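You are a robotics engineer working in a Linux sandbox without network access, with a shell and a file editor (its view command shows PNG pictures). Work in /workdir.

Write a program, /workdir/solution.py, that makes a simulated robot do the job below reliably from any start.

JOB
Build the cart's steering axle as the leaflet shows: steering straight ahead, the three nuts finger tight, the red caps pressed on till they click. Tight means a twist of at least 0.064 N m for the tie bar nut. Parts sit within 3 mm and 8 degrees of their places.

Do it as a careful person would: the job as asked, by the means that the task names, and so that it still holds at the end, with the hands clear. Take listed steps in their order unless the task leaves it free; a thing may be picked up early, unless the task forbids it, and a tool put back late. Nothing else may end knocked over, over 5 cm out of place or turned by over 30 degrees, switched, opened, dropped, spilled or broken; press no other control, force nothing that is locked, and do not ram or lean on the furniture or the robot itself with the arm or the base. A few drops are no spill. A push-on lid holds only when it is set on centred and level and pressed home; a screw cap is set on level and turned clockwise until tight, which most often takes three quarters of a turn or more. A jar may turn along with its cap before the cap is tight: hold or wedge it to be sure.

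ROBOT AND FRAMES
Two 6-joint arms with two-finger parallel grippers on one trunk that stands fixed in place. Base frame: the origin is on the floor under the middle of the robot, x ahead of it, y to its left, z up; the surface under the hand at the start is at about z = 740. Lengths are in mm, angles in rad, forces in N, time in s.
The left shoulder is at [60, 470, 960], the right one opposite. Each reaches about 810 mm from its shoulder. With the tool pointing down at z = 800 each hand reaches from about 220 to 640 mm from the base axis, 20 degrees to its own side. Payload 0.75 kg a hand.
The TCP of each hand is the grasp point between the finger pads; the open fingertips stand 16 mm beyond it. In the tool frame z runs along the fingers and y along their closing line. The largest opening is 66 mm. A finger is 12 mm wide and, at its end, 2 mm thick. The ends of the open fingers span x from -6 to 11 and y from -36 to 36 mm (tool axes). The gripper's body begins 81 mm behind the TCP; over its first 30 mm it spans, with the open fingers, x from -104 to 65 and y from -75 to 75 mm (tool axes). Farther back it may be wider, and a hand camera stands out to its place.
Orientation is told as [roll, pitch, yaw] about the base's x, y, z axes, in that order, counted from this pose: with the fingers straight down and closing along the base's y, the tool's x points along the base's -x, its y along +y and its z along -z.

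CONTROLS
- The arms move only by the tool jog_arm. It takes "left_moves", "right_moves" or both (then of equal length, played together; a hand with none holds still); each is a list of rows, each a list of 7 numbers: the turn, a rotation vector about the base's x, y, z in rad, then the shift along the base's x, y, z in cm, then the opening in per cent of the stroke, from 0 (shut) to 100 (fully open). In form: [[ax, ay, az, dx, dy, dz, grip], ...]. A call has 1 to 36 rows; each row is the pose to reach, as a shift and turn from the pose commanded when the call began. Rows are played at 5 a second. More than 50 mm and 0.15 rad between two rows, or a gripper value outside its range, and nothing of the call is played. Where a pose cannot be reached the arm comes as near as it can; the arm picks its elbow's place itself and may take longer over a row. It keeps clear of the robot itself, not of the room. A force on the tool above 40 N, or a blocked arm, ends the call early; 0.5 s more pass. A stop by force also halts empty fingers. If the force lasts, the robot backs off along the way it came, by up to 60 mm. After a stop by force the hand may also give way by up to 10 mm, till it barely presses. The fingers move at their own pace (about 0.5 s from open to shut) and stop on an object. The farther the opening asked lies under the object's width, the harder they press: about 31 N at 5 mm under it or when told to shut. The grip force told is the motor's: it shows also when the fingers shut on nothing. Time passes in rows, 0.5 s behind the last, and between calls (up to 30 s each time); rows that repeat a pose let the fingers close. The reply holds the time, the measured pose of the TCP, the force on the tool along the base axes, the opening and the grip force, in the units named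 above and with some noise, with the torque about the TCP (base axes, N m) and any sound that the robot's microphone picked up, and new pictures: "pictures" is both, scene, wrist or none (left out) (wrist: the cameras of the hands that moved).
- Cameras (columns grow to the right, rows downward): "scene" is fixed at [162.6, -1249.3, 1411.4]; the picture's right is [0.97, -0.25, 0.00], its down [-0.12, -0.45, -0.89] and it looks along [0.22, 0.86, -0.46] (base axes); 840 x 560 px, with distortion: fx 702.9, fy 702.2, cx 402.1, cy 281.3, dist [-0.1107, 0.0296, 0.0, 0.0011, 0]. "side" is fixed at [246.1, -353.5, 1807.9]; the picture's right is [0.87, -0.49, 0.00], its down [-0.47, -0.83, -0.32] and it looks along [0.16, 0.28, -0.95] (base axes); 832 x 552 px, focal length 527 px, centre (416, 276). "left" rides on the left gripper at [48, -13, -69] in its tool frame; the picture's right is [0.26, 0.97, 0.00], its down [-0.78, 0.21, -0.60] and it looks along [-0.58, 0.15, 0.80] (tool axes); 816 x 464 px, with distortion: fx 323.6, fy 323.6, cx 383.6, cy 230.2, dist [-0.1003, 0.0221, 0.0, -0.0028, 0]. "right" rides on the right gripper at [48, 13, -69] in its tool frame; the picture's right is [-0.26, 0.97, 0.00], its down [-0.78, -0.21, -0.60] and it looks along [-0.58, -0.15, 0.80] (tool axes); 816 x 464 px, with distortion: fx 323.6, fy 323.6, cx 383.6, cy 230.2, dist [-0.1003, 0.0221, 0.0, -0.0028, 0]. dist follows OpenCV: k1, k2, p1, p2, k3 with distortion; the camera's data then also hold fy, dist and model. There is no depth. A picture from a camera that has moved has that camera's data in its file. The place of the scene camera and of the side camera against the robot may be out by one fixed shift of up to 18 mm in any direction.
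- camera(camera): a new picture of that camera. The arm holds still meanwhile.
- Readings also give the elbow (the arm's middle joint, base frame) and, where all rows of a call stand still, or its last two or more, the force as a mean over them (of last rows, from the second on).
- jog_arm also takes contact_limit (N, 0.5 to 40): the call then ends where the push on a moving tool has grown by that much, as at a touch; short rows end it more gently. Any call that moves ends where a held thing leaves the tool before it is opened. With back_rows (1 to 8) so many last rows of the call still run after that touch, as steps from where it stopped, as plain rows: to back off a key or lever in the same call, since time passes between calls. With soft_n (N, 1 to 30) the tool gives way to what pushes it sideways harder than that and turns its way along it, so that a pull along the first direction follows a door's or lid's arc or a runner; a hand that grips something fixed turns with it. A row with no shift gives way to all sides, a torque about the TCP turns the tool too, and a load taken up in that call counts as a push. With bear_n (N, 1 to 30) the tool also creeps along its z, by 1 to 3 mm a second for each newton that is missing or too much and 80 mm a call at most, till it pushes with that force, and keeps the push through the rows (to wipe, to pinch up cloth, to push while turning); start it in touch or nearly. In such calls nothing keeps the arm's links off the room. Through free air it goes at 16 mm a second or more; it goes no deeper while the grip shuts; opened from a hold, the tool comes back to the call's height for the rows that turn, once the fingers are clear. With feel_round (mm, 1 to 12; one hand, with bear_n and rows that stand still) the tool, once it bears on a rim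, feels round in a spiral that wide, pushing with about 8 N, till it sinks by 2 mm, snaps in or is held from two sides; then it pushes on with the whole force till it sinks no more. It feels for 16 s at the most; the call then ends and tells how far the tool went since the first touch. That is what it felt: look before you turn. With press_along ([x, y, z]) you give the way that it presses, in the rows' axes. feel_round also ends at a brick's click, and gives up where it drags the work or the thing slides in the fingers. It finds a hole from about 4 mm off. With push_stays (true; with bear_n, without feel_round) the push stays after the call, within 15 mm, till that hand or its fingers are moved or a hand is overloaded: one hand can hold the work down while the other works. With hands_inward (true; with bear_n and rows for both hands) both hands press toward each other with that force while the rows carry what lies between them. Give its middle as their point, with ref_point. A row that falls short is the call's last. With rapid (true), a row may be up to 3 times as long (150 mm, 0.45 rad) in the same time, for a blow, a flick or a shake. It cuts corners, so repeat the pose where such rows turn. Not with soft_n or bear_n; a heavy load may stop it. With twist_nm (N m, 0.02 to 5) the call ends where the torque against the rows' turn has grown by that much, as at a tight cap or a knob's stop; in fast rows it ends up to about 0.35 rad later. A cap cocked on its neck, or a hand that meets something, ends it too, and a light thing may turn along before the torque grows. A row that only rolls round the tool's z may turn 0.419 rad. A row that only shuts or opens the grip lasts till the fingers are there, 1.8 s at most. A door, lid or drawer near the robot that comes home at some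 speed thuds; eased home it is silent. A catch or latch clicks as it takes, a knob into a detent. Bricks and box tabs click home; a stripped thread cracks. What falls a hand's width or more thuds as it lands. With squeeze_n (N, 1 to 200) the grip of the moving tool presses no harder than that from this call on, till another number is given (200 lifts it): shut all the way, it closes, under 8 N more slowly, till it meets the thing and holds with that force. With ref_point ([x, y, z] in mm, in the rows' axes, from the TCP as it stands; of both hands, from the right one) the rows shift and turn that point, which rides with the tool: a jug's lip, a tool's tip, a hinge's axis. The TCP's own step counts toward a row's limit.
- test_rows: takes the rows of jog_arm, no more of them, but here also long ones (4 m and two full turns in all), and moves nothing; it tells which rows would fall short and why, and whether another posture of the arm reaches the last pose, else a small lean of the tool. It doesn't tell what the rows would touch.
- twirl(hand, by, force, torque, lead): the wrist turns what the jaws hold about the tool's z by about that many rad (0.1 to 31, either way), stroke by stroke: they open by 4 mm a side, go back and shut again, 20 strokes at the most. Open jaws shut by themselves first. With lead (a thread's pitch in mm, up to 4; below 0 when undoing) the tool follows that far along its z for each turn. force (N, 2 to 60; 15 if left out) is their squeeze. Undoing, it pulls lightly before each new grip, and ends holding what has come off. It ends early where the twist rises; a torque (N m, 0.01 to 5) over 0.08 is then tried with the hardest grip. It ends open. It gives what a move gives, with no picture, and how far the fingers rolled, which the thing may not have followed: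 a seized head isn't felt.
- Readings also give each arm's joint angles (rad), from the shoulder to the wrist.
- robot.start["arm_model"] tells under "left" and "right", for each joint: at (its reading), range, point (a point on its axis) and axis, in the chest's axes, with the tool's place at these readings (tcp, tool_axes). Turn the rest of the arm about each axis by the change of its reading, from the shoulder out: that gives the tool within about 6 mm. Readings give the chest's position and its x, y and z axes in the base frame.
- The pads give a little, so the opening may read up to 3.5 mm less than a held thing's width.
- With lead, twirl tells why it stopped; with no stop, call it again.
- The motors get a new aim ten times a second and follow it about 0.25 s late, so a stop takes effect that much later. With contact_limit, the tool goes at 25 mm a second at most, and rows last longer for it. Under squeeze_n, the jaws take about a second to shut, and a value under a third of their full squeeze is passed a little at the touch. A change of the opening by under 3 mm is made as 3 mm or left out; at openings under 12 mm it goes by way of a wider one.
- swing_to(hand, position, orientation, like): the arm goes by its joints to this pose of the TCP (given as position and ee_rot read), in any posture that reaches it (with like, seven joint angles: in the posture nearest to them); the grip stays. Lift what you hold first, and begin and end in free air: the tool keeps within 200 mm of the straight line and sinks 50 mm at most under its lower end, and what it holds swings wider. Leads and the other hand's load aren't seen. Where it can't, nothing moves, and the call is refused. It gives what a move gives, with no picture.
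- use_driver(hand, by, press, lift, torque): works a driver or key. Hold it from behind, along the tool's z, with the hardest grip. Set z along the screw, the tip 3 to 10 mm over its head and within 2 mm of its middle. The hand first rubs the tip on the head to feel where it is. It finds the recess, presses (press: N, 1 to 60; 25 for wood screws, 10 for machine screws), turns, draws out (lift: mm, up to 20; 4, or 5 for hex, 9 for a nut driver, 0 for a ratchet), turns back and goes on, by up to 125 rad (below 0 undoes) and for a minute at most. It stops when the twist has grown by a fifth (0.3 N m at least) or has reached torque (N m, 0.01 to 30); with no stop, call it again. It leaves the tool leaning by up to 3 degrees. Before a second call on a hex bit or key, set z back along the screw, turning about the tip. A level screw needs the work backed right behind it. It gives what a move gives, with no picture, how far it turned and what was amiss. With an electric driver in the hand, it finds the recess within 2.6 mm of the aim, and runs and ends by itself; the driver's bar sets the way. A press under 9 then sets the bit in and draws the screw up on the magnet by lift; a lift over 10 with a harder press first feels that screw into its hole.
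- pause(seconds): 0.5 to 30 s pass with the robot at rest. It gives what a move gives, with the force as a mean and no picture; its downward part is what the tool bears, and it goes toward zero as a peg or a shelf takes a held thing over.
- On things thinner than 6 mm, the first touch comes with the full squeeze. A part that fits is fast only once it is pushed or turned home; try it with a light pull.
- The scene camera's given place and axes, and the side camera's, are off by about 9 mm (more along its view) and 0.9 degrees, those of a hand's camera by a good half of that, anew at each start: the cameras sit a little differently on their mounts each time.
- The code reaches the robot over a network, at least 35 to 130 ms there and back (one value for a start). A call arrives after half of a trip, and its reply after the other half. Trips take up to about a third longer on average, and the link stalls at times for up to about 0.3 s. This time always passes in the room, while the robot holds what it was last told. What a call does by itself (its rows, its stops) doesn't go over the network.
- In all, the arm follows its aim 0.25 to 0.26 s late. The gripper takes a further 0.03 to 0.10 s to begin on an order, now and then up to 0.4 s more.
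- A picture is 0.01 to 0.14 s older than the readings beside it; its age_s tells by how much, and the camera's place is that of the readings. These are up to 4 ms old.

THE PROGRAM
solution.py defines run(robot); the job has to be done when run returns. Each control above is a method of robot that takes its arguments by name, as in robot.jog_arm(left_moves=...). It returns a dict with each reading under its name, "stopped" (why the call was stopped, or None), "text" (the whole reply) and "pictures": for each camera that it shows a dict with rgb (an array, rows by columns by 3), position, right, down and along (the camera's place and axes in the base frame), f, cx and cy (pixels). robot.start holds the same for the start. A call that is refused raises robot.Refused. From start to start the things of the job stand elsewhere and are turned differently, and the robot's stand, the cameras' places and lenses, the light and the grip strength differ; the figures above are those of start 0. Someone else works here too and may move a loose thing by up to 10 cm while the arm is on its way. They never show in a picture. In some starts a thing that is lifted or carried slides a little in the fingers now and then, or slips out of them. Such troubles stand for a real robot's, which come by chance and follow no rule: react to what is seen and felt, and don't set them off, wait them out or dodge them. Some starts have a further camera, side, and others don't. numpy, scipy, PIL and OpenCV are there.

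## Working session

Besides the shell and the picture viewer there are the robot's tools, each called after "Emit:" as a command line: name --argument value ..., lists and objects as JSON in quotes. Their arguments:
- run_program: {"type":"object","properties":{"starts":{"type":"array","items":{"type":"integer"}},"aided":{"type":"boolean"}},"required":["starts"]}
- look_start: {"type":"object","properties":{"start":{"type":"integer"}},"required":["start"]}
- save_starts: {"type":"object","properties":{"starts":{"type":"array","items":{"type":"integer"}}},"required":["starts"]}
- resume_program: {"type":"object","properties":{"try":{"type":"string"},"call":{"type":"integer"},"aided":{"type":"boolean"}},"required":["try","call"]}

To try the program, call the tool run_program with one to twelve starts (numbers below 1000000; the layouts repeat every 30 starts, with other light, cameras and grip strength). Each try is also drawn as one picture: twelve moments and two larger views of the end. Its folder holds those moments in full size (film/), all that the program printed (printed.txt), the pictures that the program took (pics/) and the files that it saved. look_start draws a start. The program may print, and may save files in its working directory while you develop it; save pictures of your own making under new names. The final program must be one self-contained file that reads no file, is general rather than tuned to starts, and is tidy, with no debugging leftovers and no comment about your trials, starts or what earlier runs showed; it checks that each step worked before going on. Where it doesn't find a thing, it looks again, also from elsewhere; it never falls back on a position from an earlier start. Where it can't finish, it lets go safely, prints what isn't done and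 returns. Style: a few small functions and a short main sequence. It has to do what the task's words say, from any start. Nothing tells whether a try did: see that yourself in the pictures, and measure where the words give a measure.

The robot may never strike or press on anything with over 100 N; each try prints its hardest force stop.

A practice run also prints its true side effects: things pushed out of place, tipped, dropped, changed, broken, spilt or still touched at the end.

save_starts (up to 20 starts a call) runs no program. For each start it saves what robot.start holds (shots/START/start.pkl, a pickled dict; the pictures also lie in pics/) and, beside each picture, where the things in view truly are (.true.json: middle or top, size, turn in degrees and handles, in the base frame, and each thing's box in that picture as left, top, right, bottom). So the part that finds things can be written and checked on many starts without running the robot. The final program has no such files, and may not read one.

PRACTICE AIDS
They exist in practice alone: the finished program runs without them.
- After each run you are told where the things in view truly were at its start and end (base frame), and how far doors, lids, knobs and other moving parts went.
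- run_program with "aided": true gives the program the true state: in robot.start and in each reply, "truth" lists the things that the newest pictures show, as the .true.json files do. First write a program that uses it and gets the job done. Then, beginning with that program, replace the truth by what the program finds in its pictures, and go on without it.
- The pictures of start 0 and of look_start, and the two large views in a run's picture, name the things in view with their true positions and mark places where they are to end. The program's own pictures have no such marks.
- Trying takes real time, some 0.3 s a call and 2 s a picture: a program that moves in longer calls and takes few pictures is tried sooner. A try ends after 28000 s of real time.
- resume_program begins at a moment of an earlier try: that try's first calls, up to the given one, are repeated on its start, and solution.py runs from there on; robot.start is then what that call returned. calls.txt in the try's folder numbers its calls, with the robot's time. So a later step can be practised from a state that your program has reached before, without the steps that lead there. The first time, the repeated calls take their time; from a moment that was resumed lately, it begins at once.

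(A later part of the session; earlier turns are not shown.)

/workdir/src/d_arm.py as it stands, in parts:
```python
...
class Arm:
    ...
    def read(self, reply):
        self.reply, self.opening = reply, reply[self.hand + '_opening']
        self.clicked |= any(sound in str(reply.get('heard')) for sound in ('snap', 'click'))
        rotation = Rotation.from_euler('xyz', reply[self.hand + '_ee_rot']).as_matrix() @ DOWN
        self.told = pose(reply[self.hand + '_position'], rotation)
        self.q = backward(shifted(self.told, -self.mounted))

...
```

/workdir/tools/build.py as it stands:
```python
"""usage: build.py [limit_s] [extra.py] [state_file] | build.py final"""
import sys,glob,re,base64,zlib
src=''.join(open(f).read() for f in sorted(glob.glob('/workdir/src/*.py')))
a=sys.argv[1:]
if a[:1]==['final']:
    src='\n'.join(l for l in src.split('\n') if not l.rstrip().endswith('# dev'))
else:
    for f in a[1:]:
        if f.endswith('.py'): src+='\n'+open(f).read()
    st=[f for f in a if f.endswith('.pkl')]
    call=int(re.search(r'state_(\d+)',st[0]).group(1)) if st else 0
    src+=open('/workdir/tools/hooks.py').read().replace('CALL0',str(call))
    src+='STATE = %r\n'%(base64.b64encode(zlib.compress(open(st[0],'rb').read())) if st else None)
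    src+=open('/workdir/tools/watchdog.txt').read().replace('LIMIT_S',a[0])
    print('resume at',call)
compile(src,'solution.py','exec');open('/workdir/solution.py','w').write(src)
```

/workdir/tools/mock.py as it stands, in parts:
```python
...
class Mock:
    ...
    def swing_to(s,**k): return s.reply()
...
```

Emit:
run_program --starts '[0]'

```text
start 0: the program ran to its end; ended at 28 s after 10 calls; force stops 0; side effects: none; picture: runs/020_start0/film.png
truly, at the start (base frame, mm): left steering knuckle middle [553.0, 240.0, 768.0], turned 54.0 degrees; right steering knuckle middle [601.0, -301.0, 768.0], turned 23.0 degrees; steering yoke middle [551.0, -456.0, 768.0], turned 80.0 degrees; steering tie bar middle [581.0, -50.0, 768.0], turned -90.0 degrees; thrust collar middle [397.0, 170.0, 756.0], turned 20.0 degrees; link spacer middle [361.0, 127.0, 757.0], turned -2.0 degrees; tie bar washer middle [385.0, -282.0, 762.0], turned -90.0 degrees; thrust collar middle [304.0, 253.0, 756.0], turned 137.0 degrees; link spacer middle [392.0, 262.0, 757.0], turned 93.0 degrees; tie bar washer middle [385.0, -334.0, 762.0], turned -90.0 degrees; thrust collar middle [315.0, 322.0, 756.0], turned -114.0 degrees; link spacer middle [433.0, 384.0, 748.0], turned 178.0 degrees; tie bar washer middle [385.0, -386.0, 762.0], turned -90.0 degrees; drawbar pin middle [286.0, -177.0, 762.0], turned -132.0 degrees; tie bar nut middle [410.0, -542.0, 744.0], turned 70.0 degrees; kingpin cap middle [527.0, 36.0, 759.0], turned -104.0 degrees
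truly, at the end (base frame, mm): left steering knuckle middle [553.0, 240.0, 768.0], turned 54.0 degrees; right steering knuckle middle [601.0, -301.0, 768.0], turned 23.0 degrees; steering yoke middle [551.0, -456.0, 768.0], turned 80.0 degrees; steering tie bar middle [581.0, -50.0, 768.0], turned -90.0 degrees; thrust collar middle [397.0, 170.0, 756.0], turned 20.0 degrees; link spacer middle [361.0, 127.0, 757.0], turned -2.0 degrees; tie bar washer middle [385.0, -282.0, 762.0], turned -90.0 degrees; thrust collar middle [304.0, 253.0, 756.0], turned 137.0 degrees; link spacer middle [392.0, 262.0, 757.0], turned 93.0 degrees; tie bar washer middle [385.0, -334.0, 762.0], turned -90.0 degrees; thrust collar middle [315.0, 322.0, 756.0], turned -114.0 degrees; link spacer middle [433.0, 384.0, 748.0], turned 178.0 degrees; tie bar washer middle [385.0, -386.0, 762.0], turned -90.0 degrees; drawbar pin middle [286.0, -177.0, 762.0], turned -132.0 degrees; tie bar nut middle [410.0, -542.0, 744.0], turned 70.0 degrees; kingpin cap middle [527.0, 36.0, 759.0], turned -104.0 degrees
0.0]
right_opening: 66.0
right_gripper_force: 0.1
right_joint angles: [0.557, 0.682, 0.0, 1.101, -0.002, 1.386, 0.002]
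right_elbow: [260.1, -346.3, 1154.9]
chest position: [-0.1, -0.1, 960.0]
chest axes: [[1.0, 0.0, 0.0], [0.0, 1.0, 0.0], [0.0, 0.0, 1.0]]
[2] roll 2.6 q-cmd [-0. 11.  7.  0.  1. -5.] dq [   1.    4.   -5.    2.   -7. 2592.] pos [ 505.7 -191.5  892.1] t 3.5
[3] roll -5.2 q-cmd [ 0. 13.  6.  1. -3.  1.] dq [    0.     2.    -2.     1.    -3. -5194.] pos [ 506.3 -190.6  891.7] t 7.1
[4] roll 5.2 q-cmd [ 0. 13.  6.  2.  5. -4.] dq [  -0.    0.    0.    1.    7. 5194.] pos [ 504.9 -191.3  891.5] t 10.7
[5] roll -5.2 q-cmd [-1. 14. 11.  2.  2.  5.] dq [   -2.     1.     5.    -0.    -3. -5191.] pos [ 504.8 -192.4  889.8] t 14.2
[6] roll 5.2 q-cmd [-1. 14.  7.  4. -1. -6.] dq [   1.    0.   -4.    3.   -2. 5189.] pos [ 505.6 -191.   890.7] t 17.9
[7] roll -5.2 q-cmd [-1. 15.  5.  1.  2.  2.] dq [   -0.     1.    -2.    -3.     3. -5192.] pos [ 505.9 -191.5  890.9] t 21.3
[8] roll 2.6 q-cmd [-0. 14.  6. -0.  0. -6.] dq [   1.   -0.    2.   -1.   -2. 2592.] pos [ 505.8 -191.5  890.6] t 23.3
[9] roll 2.6 q-cmd [-0. 15.  3.  1.  3. -2.] dq [  -0.    1.   -3.    1.    3. 2604.] pos [ 505.9 -191.2  891. ] t 27.8
Traceback (most recent call last):
  File "solution.py", line 1652, in run
    try: _inner_run(Counted(robot))
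         ~~~~~~~~~~^^^^^^^^^^^^^^^^
  File "solution.py", line 1570, in run
    rolls(2.6, -5.2, 2.6, step=0.14)
    ~~~~~^^^^^^^^^^^^^^^^^^^^^^^^^^^
  File "solution.py", line 1564, in rolls
    q0 = arm.q; arm.roll(by, **k); tell(f'roll {by}', q0)
                ~~~~~~~~^^^^^^^^^
  File "solution.py", line 600, in roll
    return self.send(np.outer(shares, np.outer([sink, by], start[:3, 2])), backward(start @ pose(Z * sink, turn(Z * by))), **options)
           ~~~~~~~~~^^^^^^^^^^^^^^^^^^^^^^^^^^^^^^^^^^^^^^^^^^^^^^^^^^^^^^^^^^^^^^^^^^^^^^^^^^^^^^^^^^^^^^^^^^^^^^^^^^^^^^^^^^^^^^^^^
  File "solution.py", line 605, in send
    self.read(self.robot.jog_arm(**{self.hand + '_moves': np.array(rows).tolist()}, **options))
              ~~~~~~~~~~~~~~~~~~^^^^^^^^^^^^^^^^^^^^^^^^^^^^^^^^^^^^^^^^^^^^^^^^^^^^^^^^^^^^^^
  File "solution.py", line 1587, in g
    o = f(**k); CALLS[0] += 1
Refused: the rows must be a list of 1 to 36 entries
real s 15 cpu s 2
```

```bash
cd /workdir && head -30 runs/020_start0/printed.txt | cut -c1-200; sed -i 's/rolls(2.6, -5.2, 2.6, step=0.14)/pass/' tools/x5.py && python3 tools/build.py 600 tools/x5.py && python3 tools/mock.py solution.py | tail -2
```

```text
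[1] swing q-cmd [-1.  7. 13. -2.  8.  3.] dq [-349.  403. -233.   -2. -157. -901.] pos [ 503.9 -193.6  892.5] t 1.5
time_s: 1.5
left_position: [321.4, 147.4, 1062.0]
left_ee_rot: [0.014, 0.007, -0.002]
left_force: [0.1, -0.9, 0.2]
left_torque: [-0.03, 0.05, -0.01]
left_opening: 66.0
left_gripper_force: 0.0
left_joint angles: [0.892, 0.202, 0.0, 1.302, -0.003, 1.651, 0.888]
left_elbow: [135.0, 378.0, 1242.1]
right_position: [503.9, -193.6, 892.5]
right_ee_rot: [-0.002, 0.028, 0.555]
right_force: [-3.6, -2.5, -0.1]
right_torque: [-0.03, 0.06, 0.0]
right_opening: 66.0
right_gripper_force: 0.1
right_joint angles: [0.557, 0.682, 0.0, 1.101, -0.002, 1.386, 0.002]
right_elbow: [260.1, -346.3, 1154.9]
chest position: [-0.1, -0.1, 960.0]
chest axes: [[1.0, 0.0, 0.0], [0.0, 1.0, 0.0], [0.0, 0.0, 1.0]]
[2] roll 2.6 q-cmd [-0. 11.  7.  0.  1. -5.] dq [   1.    4.   -5.    2.   -7. 2592.] pos [ 505.7 -191.5  892.1] t 3.5
[3] roll -5.2 q-cmd [ 0. 13.  6.  1. -3.  1.] dq [    0.     2.    -2.     1.    -3. -5194.] pos [ 506.3 -190.6  891.7] t 7.1
[4] roll 5.2 q-cmd [ 0. 13.  6.  2.  5. -4.] dq [  -0.    0.    0.    1.    7. 5194.] pos [ 504.9 -191.3  891.5] t 10.7
[5] roll -5.2 q-cmd [-1. 14. 11.  2.  2.  5.] dq [   -2.     1.     5.    -0.    -3. -5191.] pos [ 504.8 -192.4  889.8] t 14.2
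[6] roll 5.2 q-cmd [-1. 14.  7.  4. -1. -6.] dq [   1.    0.   -4.    3.   -2. 5189.] pos [ 505.6 -191.   890.7] t 17.9
[7] roll -5.2 q-cmd [-1. 15.  5.  1.  2.  2.] dq [   -0.     1.    -2.    -3.     3. -5192.] pos [ 505.9 -191.5  890.9] t 21.3
[8] roll 2.6 q-cmd [-0. 14.  6. -0.  0. -6.] dq [   1.   -0.    2.   -1.   -2. 2592.] pos [ 505.8 -191.5  890.6] t 23.3
[9] roll 2.6 q-cmd [-0. 15.  3.  1.  3. -2.] dq [  -0.    1.   -3.    1.    3. 2604.] pos [ 505.9 -191.2  891. ] t 27.8
Traceback (most recent call last):
  File "solution.py", line 1652, in run
resume at 0
real s 0 cpu s 2
mock calls 34
```

Emit:
run_program --starts '[0]'

```text
start 0: the program ran to its end; ended at 81 s after 34 calls; force stops 0; side effects: none; picture: runs/021_start0/film.png
truly, at the start (base frame, mm): left steering knuckle middle [553.0, 240.0, 768.0], turned 54.0 degrees; right steering knuckle middle [601.0, -301.0, 768.0], turned 23.0 degrees; steering yoke middle [551.0, -456.0, 768.0], turned 80.0 degrees; steering tie bar middle [581.0, -50.0, 768.0], turned -90.0 degrees; thrust collar middle [397.0, 170.0, 756.0], turned 20.0 degrees; link spacer middle [361.0, 127.0, 757.0], turned -2.0 degrees; tie bar washer middle [385.0, -282.0, 762.0], turned -90.0 degrees; thrust collar middle [304.0, 253.0, 756.0], turned 137.0 degrees; link spacer middle [392.0, 262.0, 757.0], turned 93.0 degrees; tie bar washer middle [385.0, -334.0, 762.0], turned -90.0 degrees; thrust collar middle [315.0, 322.0, 756.0], turned -114.0 degrees; link spacer middle [433.0, 384.0, 748.0], turned 178.0 degrees; tie bar washer middle [385.0, -386.0, 762.0], turned -90.0 degrees; drawbar pin middle [286.0, -177.0, 762.0], turned -132.0 degrees; tie bar nut middle [410.0, -542.0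, 744.0], turned 70.0 degrees; kingpin cap middle [527.0, 36.0, 759.0], turned -104.0 degrees
truly, at the end (base frame, mm): left steering knuckle middle [553.0, 240.0, 768.0], turned 54.0 degrees; right steering knuckle middle [601.0, -301.0, 768.0], turned 23.0 degrees; steering yoke middle [551.0, -456.0, 768.0], turned 80.0 degrees; steering tie bar middle [581.0, -50.0, 768.0], turned -90.0 degrees; thrust collar middle [397.0, 170.0, 756.0], turned 20.0 degrees; link spacer middle [361.0, 127.0, 757.0], turned -2.0 degrees; tie bar washer middle [385.0, -282.0, 762.0], turned -90.0 degrees; thrust collar middle [304.0, 253.0, 756.0], turned 137.0 degrees; link spacer middle [392.0, 262.0, 757.0], turned 93.0 degrees; tie bar washer middle [385.0, -334.0, 762.0], turned -90.0 degrees; thrust collar middle [315.0, 322.0, 756.0], turned -114.0 degrees; link spacer middle [433.0, 384.0, 748.0], turned 178.0 degrees; tie bar washer middle [385.0, -386.0, 762.0], turned -90.0 degrees; drawbar pin middle [286.0, -177.0, 762.0], turned -132.0 degrees; tie bar nut middle [410.0, -542.0, 744.0], turned 70.0 degrees; kingpin cap middle [527.0, 36.0, 759.0], turned -104.0 degrees
orce: [0.0, -0.6, -0.9]
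left_torque: [0.0, 0.0, 0.0]
left_opening: 66.0
left_gripper_force: 0.0
left_joint angles: [0.892, 0.202, 0.0, 1.304, -0.003, 1.651, 0.888]
left_elbow: [134.1, 378.0, 1242.0]
right_position: [500.2, -53.9, 888.8]
right_ee_rot: [0.0, -0.131, 0.755]
right_force: [-6.2, -5.4, -0.8]
right_torque: [0.05, -0.06, 0.01]
right_opening: 66.0
right_gripper_force: 0.0
right_joint angles: [0.757, 0.96, 0.0, 0.6, 0.0, 1.454, 0.0]
right_elbow: [263.1, -278.1, 1083.0]
chest position: [-0.1, -0.1, 960.0]
chest axes: [[1.0, 0.0, 0.0], [0.0, 1.0, 0.0], [0.0, 0.0, 1.0]]
[19] roll 2.6 q-cmd [ 1. 11. 20.  3. -5. -8.] dq [  -3.   10.  -10.    3.    6. 2589.] pos [501.  -54.8 886. ] t 44.1
[20] roll -5.2 q-cmd [ 1. 12. 10. -1. -0.  4.] dq [    0.     1.   -10.    -4.     5. -5188.] pos [502.  -54.8 888.4] t 47.5
[21] roll 5.2 q-cmd [ 1. 13. 15.  3. -3. -5.] dq [  -1.    2.    5.    3.   -3. 5191.] pos [501.5 -54.9 885.9] t 50.9
[22] roll -5.2 q-cmd [ 0. 15. 15. -1. -5. 10.] dq [   -0.     2.    -0.    -4.    -1. -5185.] pos [502.2 -55.3 885.1] t 54.3
[23] roll 5.2 q-cmd [ 1. 17. -0. -0.  7. -3.] dq [   0.    2.  -15.    1.   12. 5187.] pos [502.5 -54.6 888.6] t 57.7
[24] roll -5.2 q-cmd [ 0. 18.  3.  1.  3.  3.] dq [   -0.     2.     3.     1.    -3. -5195.] pos [502.4 -54.8 886.7] t 61.2
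[25] roll 2.6 q-cmd [ 0. 21.  1.  1.  6. -8.] dq [  -0.    2.   -1.    0.    2. 2590.] pos [502.1 -55.1 885.5] t 63.2
[26] bear q-cmd [ -0.  21.  32.   1. -28.  -4.] dq [ -0.   0.  31.  -0. -34.   4.] pos [502.8 -54.9 876.2] t 64.6
[27] swing q-cmd [-0. 19. 14.  1. -2. -5.] dq [  0.  -2. -19.   0.  27.  -1.] pos [501.7 -55.8 882.8] t 65.5
[28] swing again q-cmd [-1. 20. 11.  3.  0. -6.] dq [-1.  1. -3.  2.  2. -1.] pos [501.8 -55.8 883.2] t 66.3
[29] roll 2.6 q-cmd [-1. 20.  0.  1.  6. -1.] dq [   0.    1.  -11.   -2.    6. 2605.] pos [502.6 -55.2 886.3] t 68.5
[30] roll -5.2 q-cmd [-1. 19. 15.  0. -5.  3.] dq [   -0.    -1.    15.    -1.   -12. -5196.] pos [502.2 -55.8 882.2] t 72.0
[31] roll 2.6 q-cmd [-0. 16.  5. -1.  2. -4.] dq [   0.   -3.  -10.   -2.    8. 2593.] pos [502.8 -55.5 887.1] t 74.0
[32] roll 2.6 q-cmd [-0. 23.  3.  1.  2. -3.] dq [   0.    6.   -2.    2.   -0. 2601.] pos [502.5 -55.1 884. ] t 76.0
[33] roll -5.2 q-cmd [-0. 20. 11.  1. -0.  5.] dq [   -0.    -2.     8.     0.    -2. -5192.] pos [501.9 -55.8 882.9] t 79.4
[34] roll 2.6 q-cmd [-0. 17. 13.  1. -4. -6.] dq [   0.   -3.    2.   -0.   -4. 2589.] pos [502.3 -55.3 884.2] t 81.4
real s 47 cpu s 2
```

```bash
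cd /workdir && grep '^\[' runs/021_start0/printed.txt | cut -c1-200
```

```text
[1] swing q-cmd [-1.  8. 10. -2.  9.  6.] dq [-349.  405. -235.   -2. -156. -898.] pos [ 504.2 -193.5  892.6] t 1.5
[2] roll 2.6 q-cmd [-1. 13.  5.  3.  5. -7.] dq [   0.    4.   -6.    4.   -4. 2587.] pos [ 505.3 -191.5  891.9] t 3.5
[3] roll -5.2 q-cmd [-0. 12.  5.  2.  0.  6.] dq [    0.    -0.    -0.    -0.    -5. -5187.] pos [ 506.1 -190.8  892.1] t 6.9
[4] roll 5.2 q-cmd [ 0. 13.  8. -1.  1. -6.] dq [   1.    1.    4.   -3.    0. 5189.] pos [ 505.3 -191.6  890.7] t 10.3
[5] roll -5.2 q-cmd [ 0. 13.  7. -1.  0.  7.] dq [   -0.     0.    -2.    -0.    -0. -5187.] pos [ 505.7 -191.4  891.1] t 13.7
[6] roll 5.2 q-cmd [ 1. 14.  9. -1. -3. -7.] dq [   0.    1.    2.   -0.   -3. 5186.] pos [ 505.5 -191.3  890. ] t 17.1
[7] roll -5.2 q-cmd [-0. 14.  2.  0.  4.  9.] dq [   -1.     0.    -8.     1.     6. -5183.] pos [ 506.2 -191.1  892. ] t 20.5
[8] roll 2.6 q-cmd [ 0. 14.  8. -0.  4. -5.] dq [   1.    0.    6.   -1.   -0. 2586.] pos [ 504.7 -191.8  890.1] t 22.5
[9] bear q-cmd [  0.  16.  22.  -0. -25.  -1.] dq [ -0.   1.  14.   0. -29.   4.] pos [ 506.5 -190.8  885.4] t 23.9
[10] swing q-cmd [ 1. 16. 16. -0. -4. -1.] dq [ 0.  1. -6. -0. 21.  0.] pos [ 504.1 -192.1  886.7] t 24.8
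[11] swing again q-cmd [ 1. 16. 16. -0. -4. -1.] dq [ 0. -0. -0.  0.  1. -0.] pos [ 504.1 -192.1  886.9] t 25.6
[12] roll 2.6 q-cmd [ 1. 18.  1. -1.  6. -6.] dq [  -0.    2.  -15.   -1.    9. 2595.] pos [ 505.8 -191.2  890.4] t 27.7
[13] roll -5.2 q-cmd [-0. 17.  4. -0.  2.  4.] dq [   -1.    -1.     3.     0.    -4. -5190.] pos [ 506.  -191.4  889.9] t 31.1
[14] roll 2.6 q-cmd [ 0. 18. -0.  2.  6. -6.] dq [   0.    1.   -4.    2.    4. 2590.] pos [ 505.9 -190.8  890.9] t 33.1
[15] roll 2.6 q-cmd [ 0. 17.  2.  0.  3. -3.] dq [  -0.   -0.    2.   -1.   -2. 2602.] pos [ 506.  -191.1  890.4] t 35.3
[16] roll -5.2 q-cmd [-0. 18.  2. -0.  3.  8.] dq [   -0.     1.     0.    -1.    -1. -5189.] pos [ 506.2 -191.3  890.1] t 38.7
[17] roll 2.6 q-cmd [-0. 16. 14. -0. -1. -6.] dq [   0.   -2.   12.    0.   -4. 2586.] pos [ 504.2 -192.5  887.4] t 40.7
[18] swing q-cmd [  4.   1.  29.  -0. -12.   2.] dq [ 199.  268. -501.   -0.   73.    8.] pos [500.2 -53.9 888.8] t 42.1
[19] roll 2.6 q-cmd [ 1. 11. 20.  3. -5. -8.] dq [  -3.   10.  -10.    3.    6. 2589.] pos [501.  -54.8 886. ] t 44.1
[20] roll -5.2 q-cmd [ 1. 12. 10. -1. -0.  4.] dq [    0.     1.   -10.    -4.     5. -5188.] pos [502.  -54.8 888.4] t 47.5
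[21] roll 5.2 q-cmd [ 1. 13. 15.  3. -3. -5.] dq [  -1.    2.    5.    3.   -3. 5191.] pos [501.5 -54.9 885.9] t 50.9
[22] roll -5.2 q-cmd [ 0. 15. 15. -1. -5. 10.] dq [   -0.     2.    -0.    -4.    -1. -5185.] pos [502.2 -55.3 885.1] t 54.3
[23] roll 5.2 q-cmd [ 1. 17. -0. -0.  7. -3.] dq [   0.    2.  -15.    1.   12. 5187.] pos [502.5 -54.6 888.6] t 57.7
[24] roll -5.2 q-cmd [ 0. 18.  3.  1.  3.  3.] dq [   -0.     2.     3.     1.    -3. -5195.] pos [502.4 -54.8 886.7] t 61.2
[25] roll 2.6 q-cmd [ 0. 21.  1.  1.  6. -8.] dq [  -0.    2.   -1.    0.    2. 2590.] pos [502.1 -55.1 885.5] t 63.2
[26] bear q-cmd [ -0.  21.  32.   1. -28.  -4.] dq [ -0.   0.  31.  -0. -34.   4.] pos [502.8 -54.9 876.2] t 64.6
[27] swing q-cmd [-0. 19. 14.  1. -2. -5.] dq [  0.  -2. -19.   0.  27.  -1.] pos [501.7 -55.8 882.8] t 65.5
[28] swing again q-cmd [-1. 20. 11.  3.  0. -6.] dq [-1.  1. -3.  2.  2. -1.] pos [501.8 -55.8 883.2] t 66.3
[29] roll 2.6 q-cmd [-1. 20.  0.  1.  6. -1.] dq [   0.    1.  -11.   -2.    6. 2605.] pos [502.6 -55.2 886.3] t 68.5
[30] roll -5.2 q-cmd [-1. 19. 15.  0. -5.  3.] dq [   -0.    -1.    15.    -1.   -12. -5196.] pos [502.2 -55.8 882.2] t 72.0
[31] roll 2.6 q-cmd [-0. 16.  5. -1.  2. -4.] dq [   0.   -3.  -10.   -2.    8. 2593.] pos [502.8 -55.5 887.1] t 74.0
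[32] roll 2.6 q-cmd [-0. 23.  3.  1.  2. -3.] dq [   0.    6.   -2.    2.   -0. 2601.] pos [502.5 -55.1 884. ] t 76.0
[33] roll -5.2 q-cmd [-0. 20. 11.  1. -0.  5.] dq [   -0.    -2.     8.     0.    -2. -5192.] pos [501.9 -55.8 882.9] t 79.4
[34] roll 2.6 q-cmd [-0. 17. 13.  1. -4. -6.] dq [   0.   -3.    2.   -0.   -4. 2589.] pos [502.3 -55.3 884.2] t 81.4
```

```bash
cd /workdir
cat > tools/sub.py <<'E'
def sub(f,a,b):
    f='/workdir/src/'+[x for x in __import__('os').listdir('/workdir/src') if x.startswith(f)][0] if len(f)==1 else f
    s=open(f).read();assert s.count(a)==1,(f,s.count(a),a);open(f,'w').write(s.replace(a,b))
def cut(f,a,b,new):
    f='/workdir/src/'+[x for x in __import__('os').listdir('/workdir/src') if x.startswith(f)][0] if len(f)==1 else f
    s=open(f).read();assert s.count(a)==1,(f,s.count(a),a);i=s.index(a);j=s.index(b,i+1) if b else len(s);open(f,'w').write(s[:i]+new+s[j:])
E
grep -h -E 'bear|press|cap -|seat red' runs/014_start0/printed.txt runs/015_start0/printed.txt | cut -c1-170 | head -50; git -C /workdir status 2>/dev/null | head -2; mkdir -p bak && cp -r src bak/src_021
```

```text
[203] cap -0 [ 0.2   1.1   9.4   0.17  0.08 -0.02] [0.8, -0.3, 1.2] 20.7
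[204] cap -2.5 [ 0.41  0.94  7.49  0.04 -0.03 -0.04] [0.7, -1.2, 1.8] 20.7
[205] cap -5 [ 0.58  0.22  5.09  0.04 -0.03 -0.05] [1.3, -1.4, 1.8] 20.7
[206] press 5 [ 0.52  0.59  1.96 -0.04  0.06 -0.08] [3.6, -3.3, 3.1] 20.7
[207] press 10 [ 0.7   0.19  0.56 -0.05  0.06 -0.09] [2.3, -2.2, 13.5] 20.7
[208] press 15 [ 0.9   0.39 -0.54 -0.04  0.07 -0.21] [2.9, -2.7, 18.8] 20.7
[209] press 20 [ 1.02  0.5  -2.75 -0.21 -0.08 -0.3 ] [4.4, -4.6, 23.5] 20.5
[210] press 25 [ 0.58  0.73 -4.85 -0.13  0.   -0.37] [3.3, -3.4, 29.8] 20.4
[211] press 30 [ 0.27  0.68 -4.67 -0.29  0.01 -0.44] [-2.7, 1.7, 1.3] 20.4
[214] seat red cap 0.48 0.95 [ 0.28 -0.03 -0.15]
[230] cap -0 [-1.55 -1.29 13.02 -0.08 -0.08 -0.23] [-1.9, 2.3, 0.2] 20.8
[231] cap -2.5 [-1.54 -1.44 11.63  0.07 -0.1  -0.29] [-0.3, 0.4, 0.7] 20.8
[232] cap -5 [-0.97 -1.78 10.52 -0.02 -0.16 -0.42] [-0.2, 2.1, 1.9] 20.8
[233] press 5 [ 0.44  0.17  8.71  0.17 -0.22 -0.59] [1.1, -0.8, 3.8] 20.8
[234] press 10 [ 0.14  1.48  6.8   0.48 -0.15 -0.71] [0.0, -1.2, 8.9] 20.8
[235] press 15 [ 0.03  1.69  4.61  0.58 -0.21 -0.79] [4.8, -6.9, 13.8] 20.7
[236] press 20 [ 0.04  1.67  3.92  0.55 -0.28 -0.83] [7.1, -9.3, 16.9] 20.7
[237] press 25 [-0.26  2.38  0.33  0.91 -0.3  -0.98] [7.5, -12.6, 18.8] 20.7
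[238] press 30 [-1.25  4.22 -4.05  1.38 -0.31 -1.16] [4.4, -5.0, 28.4] 20.3
[241] seat red cap 0.84 0.84 [0.54 0.24 1.25]
[273] cap -0 [ 0.65  0.01  9.99  0.28 -0.17  0.06] [0.9, 0.8, 1.5] 20.9
[274] cap -2.5 [-0.16  0.22  7.51  0.1   0.13  0.17] [-2.6, -0.4, 2.2] 20.9
[275] cap -5 [ 0.28  0.5   4.9   0.22 -0.07  0.2 ] [0.5, -0.2, 1.7] 20.9
[276] bear 10 [ 0.4   0.66 -0.01  0.26 -0.27  0.23] [-2.8, -1.2, 10.9] 20.8
[277] bear 25 [ 3.69  3.29 -5.9   1.01 -1.2   0.25] [-6.4, -5.4, 28.0] 20.0
[280] seat red cap 0.51 0.97 [ 0.15  0.06 -0.13]
[365] bear 14 [ 2.35  0.54  1.03  0.93 -0.78  0.35] [-2.0, -2.7, 15.6] True
```

```bash
cd /workdir; ls; wc -l src/*
```

```text
bak
pics
runs
shots
solution.py
src
start0
tools
v
  168 src/a_geometry.py
  171 src/b_models.py
  134 src/c_view.py
  192 src/d_arm.py
   49 src/e_calibration.py
  334 src/f_finding.py
   88 src/g_moving.py
  110 src/h_planning.py
  306 src/i_actions.py
 1552 total
```

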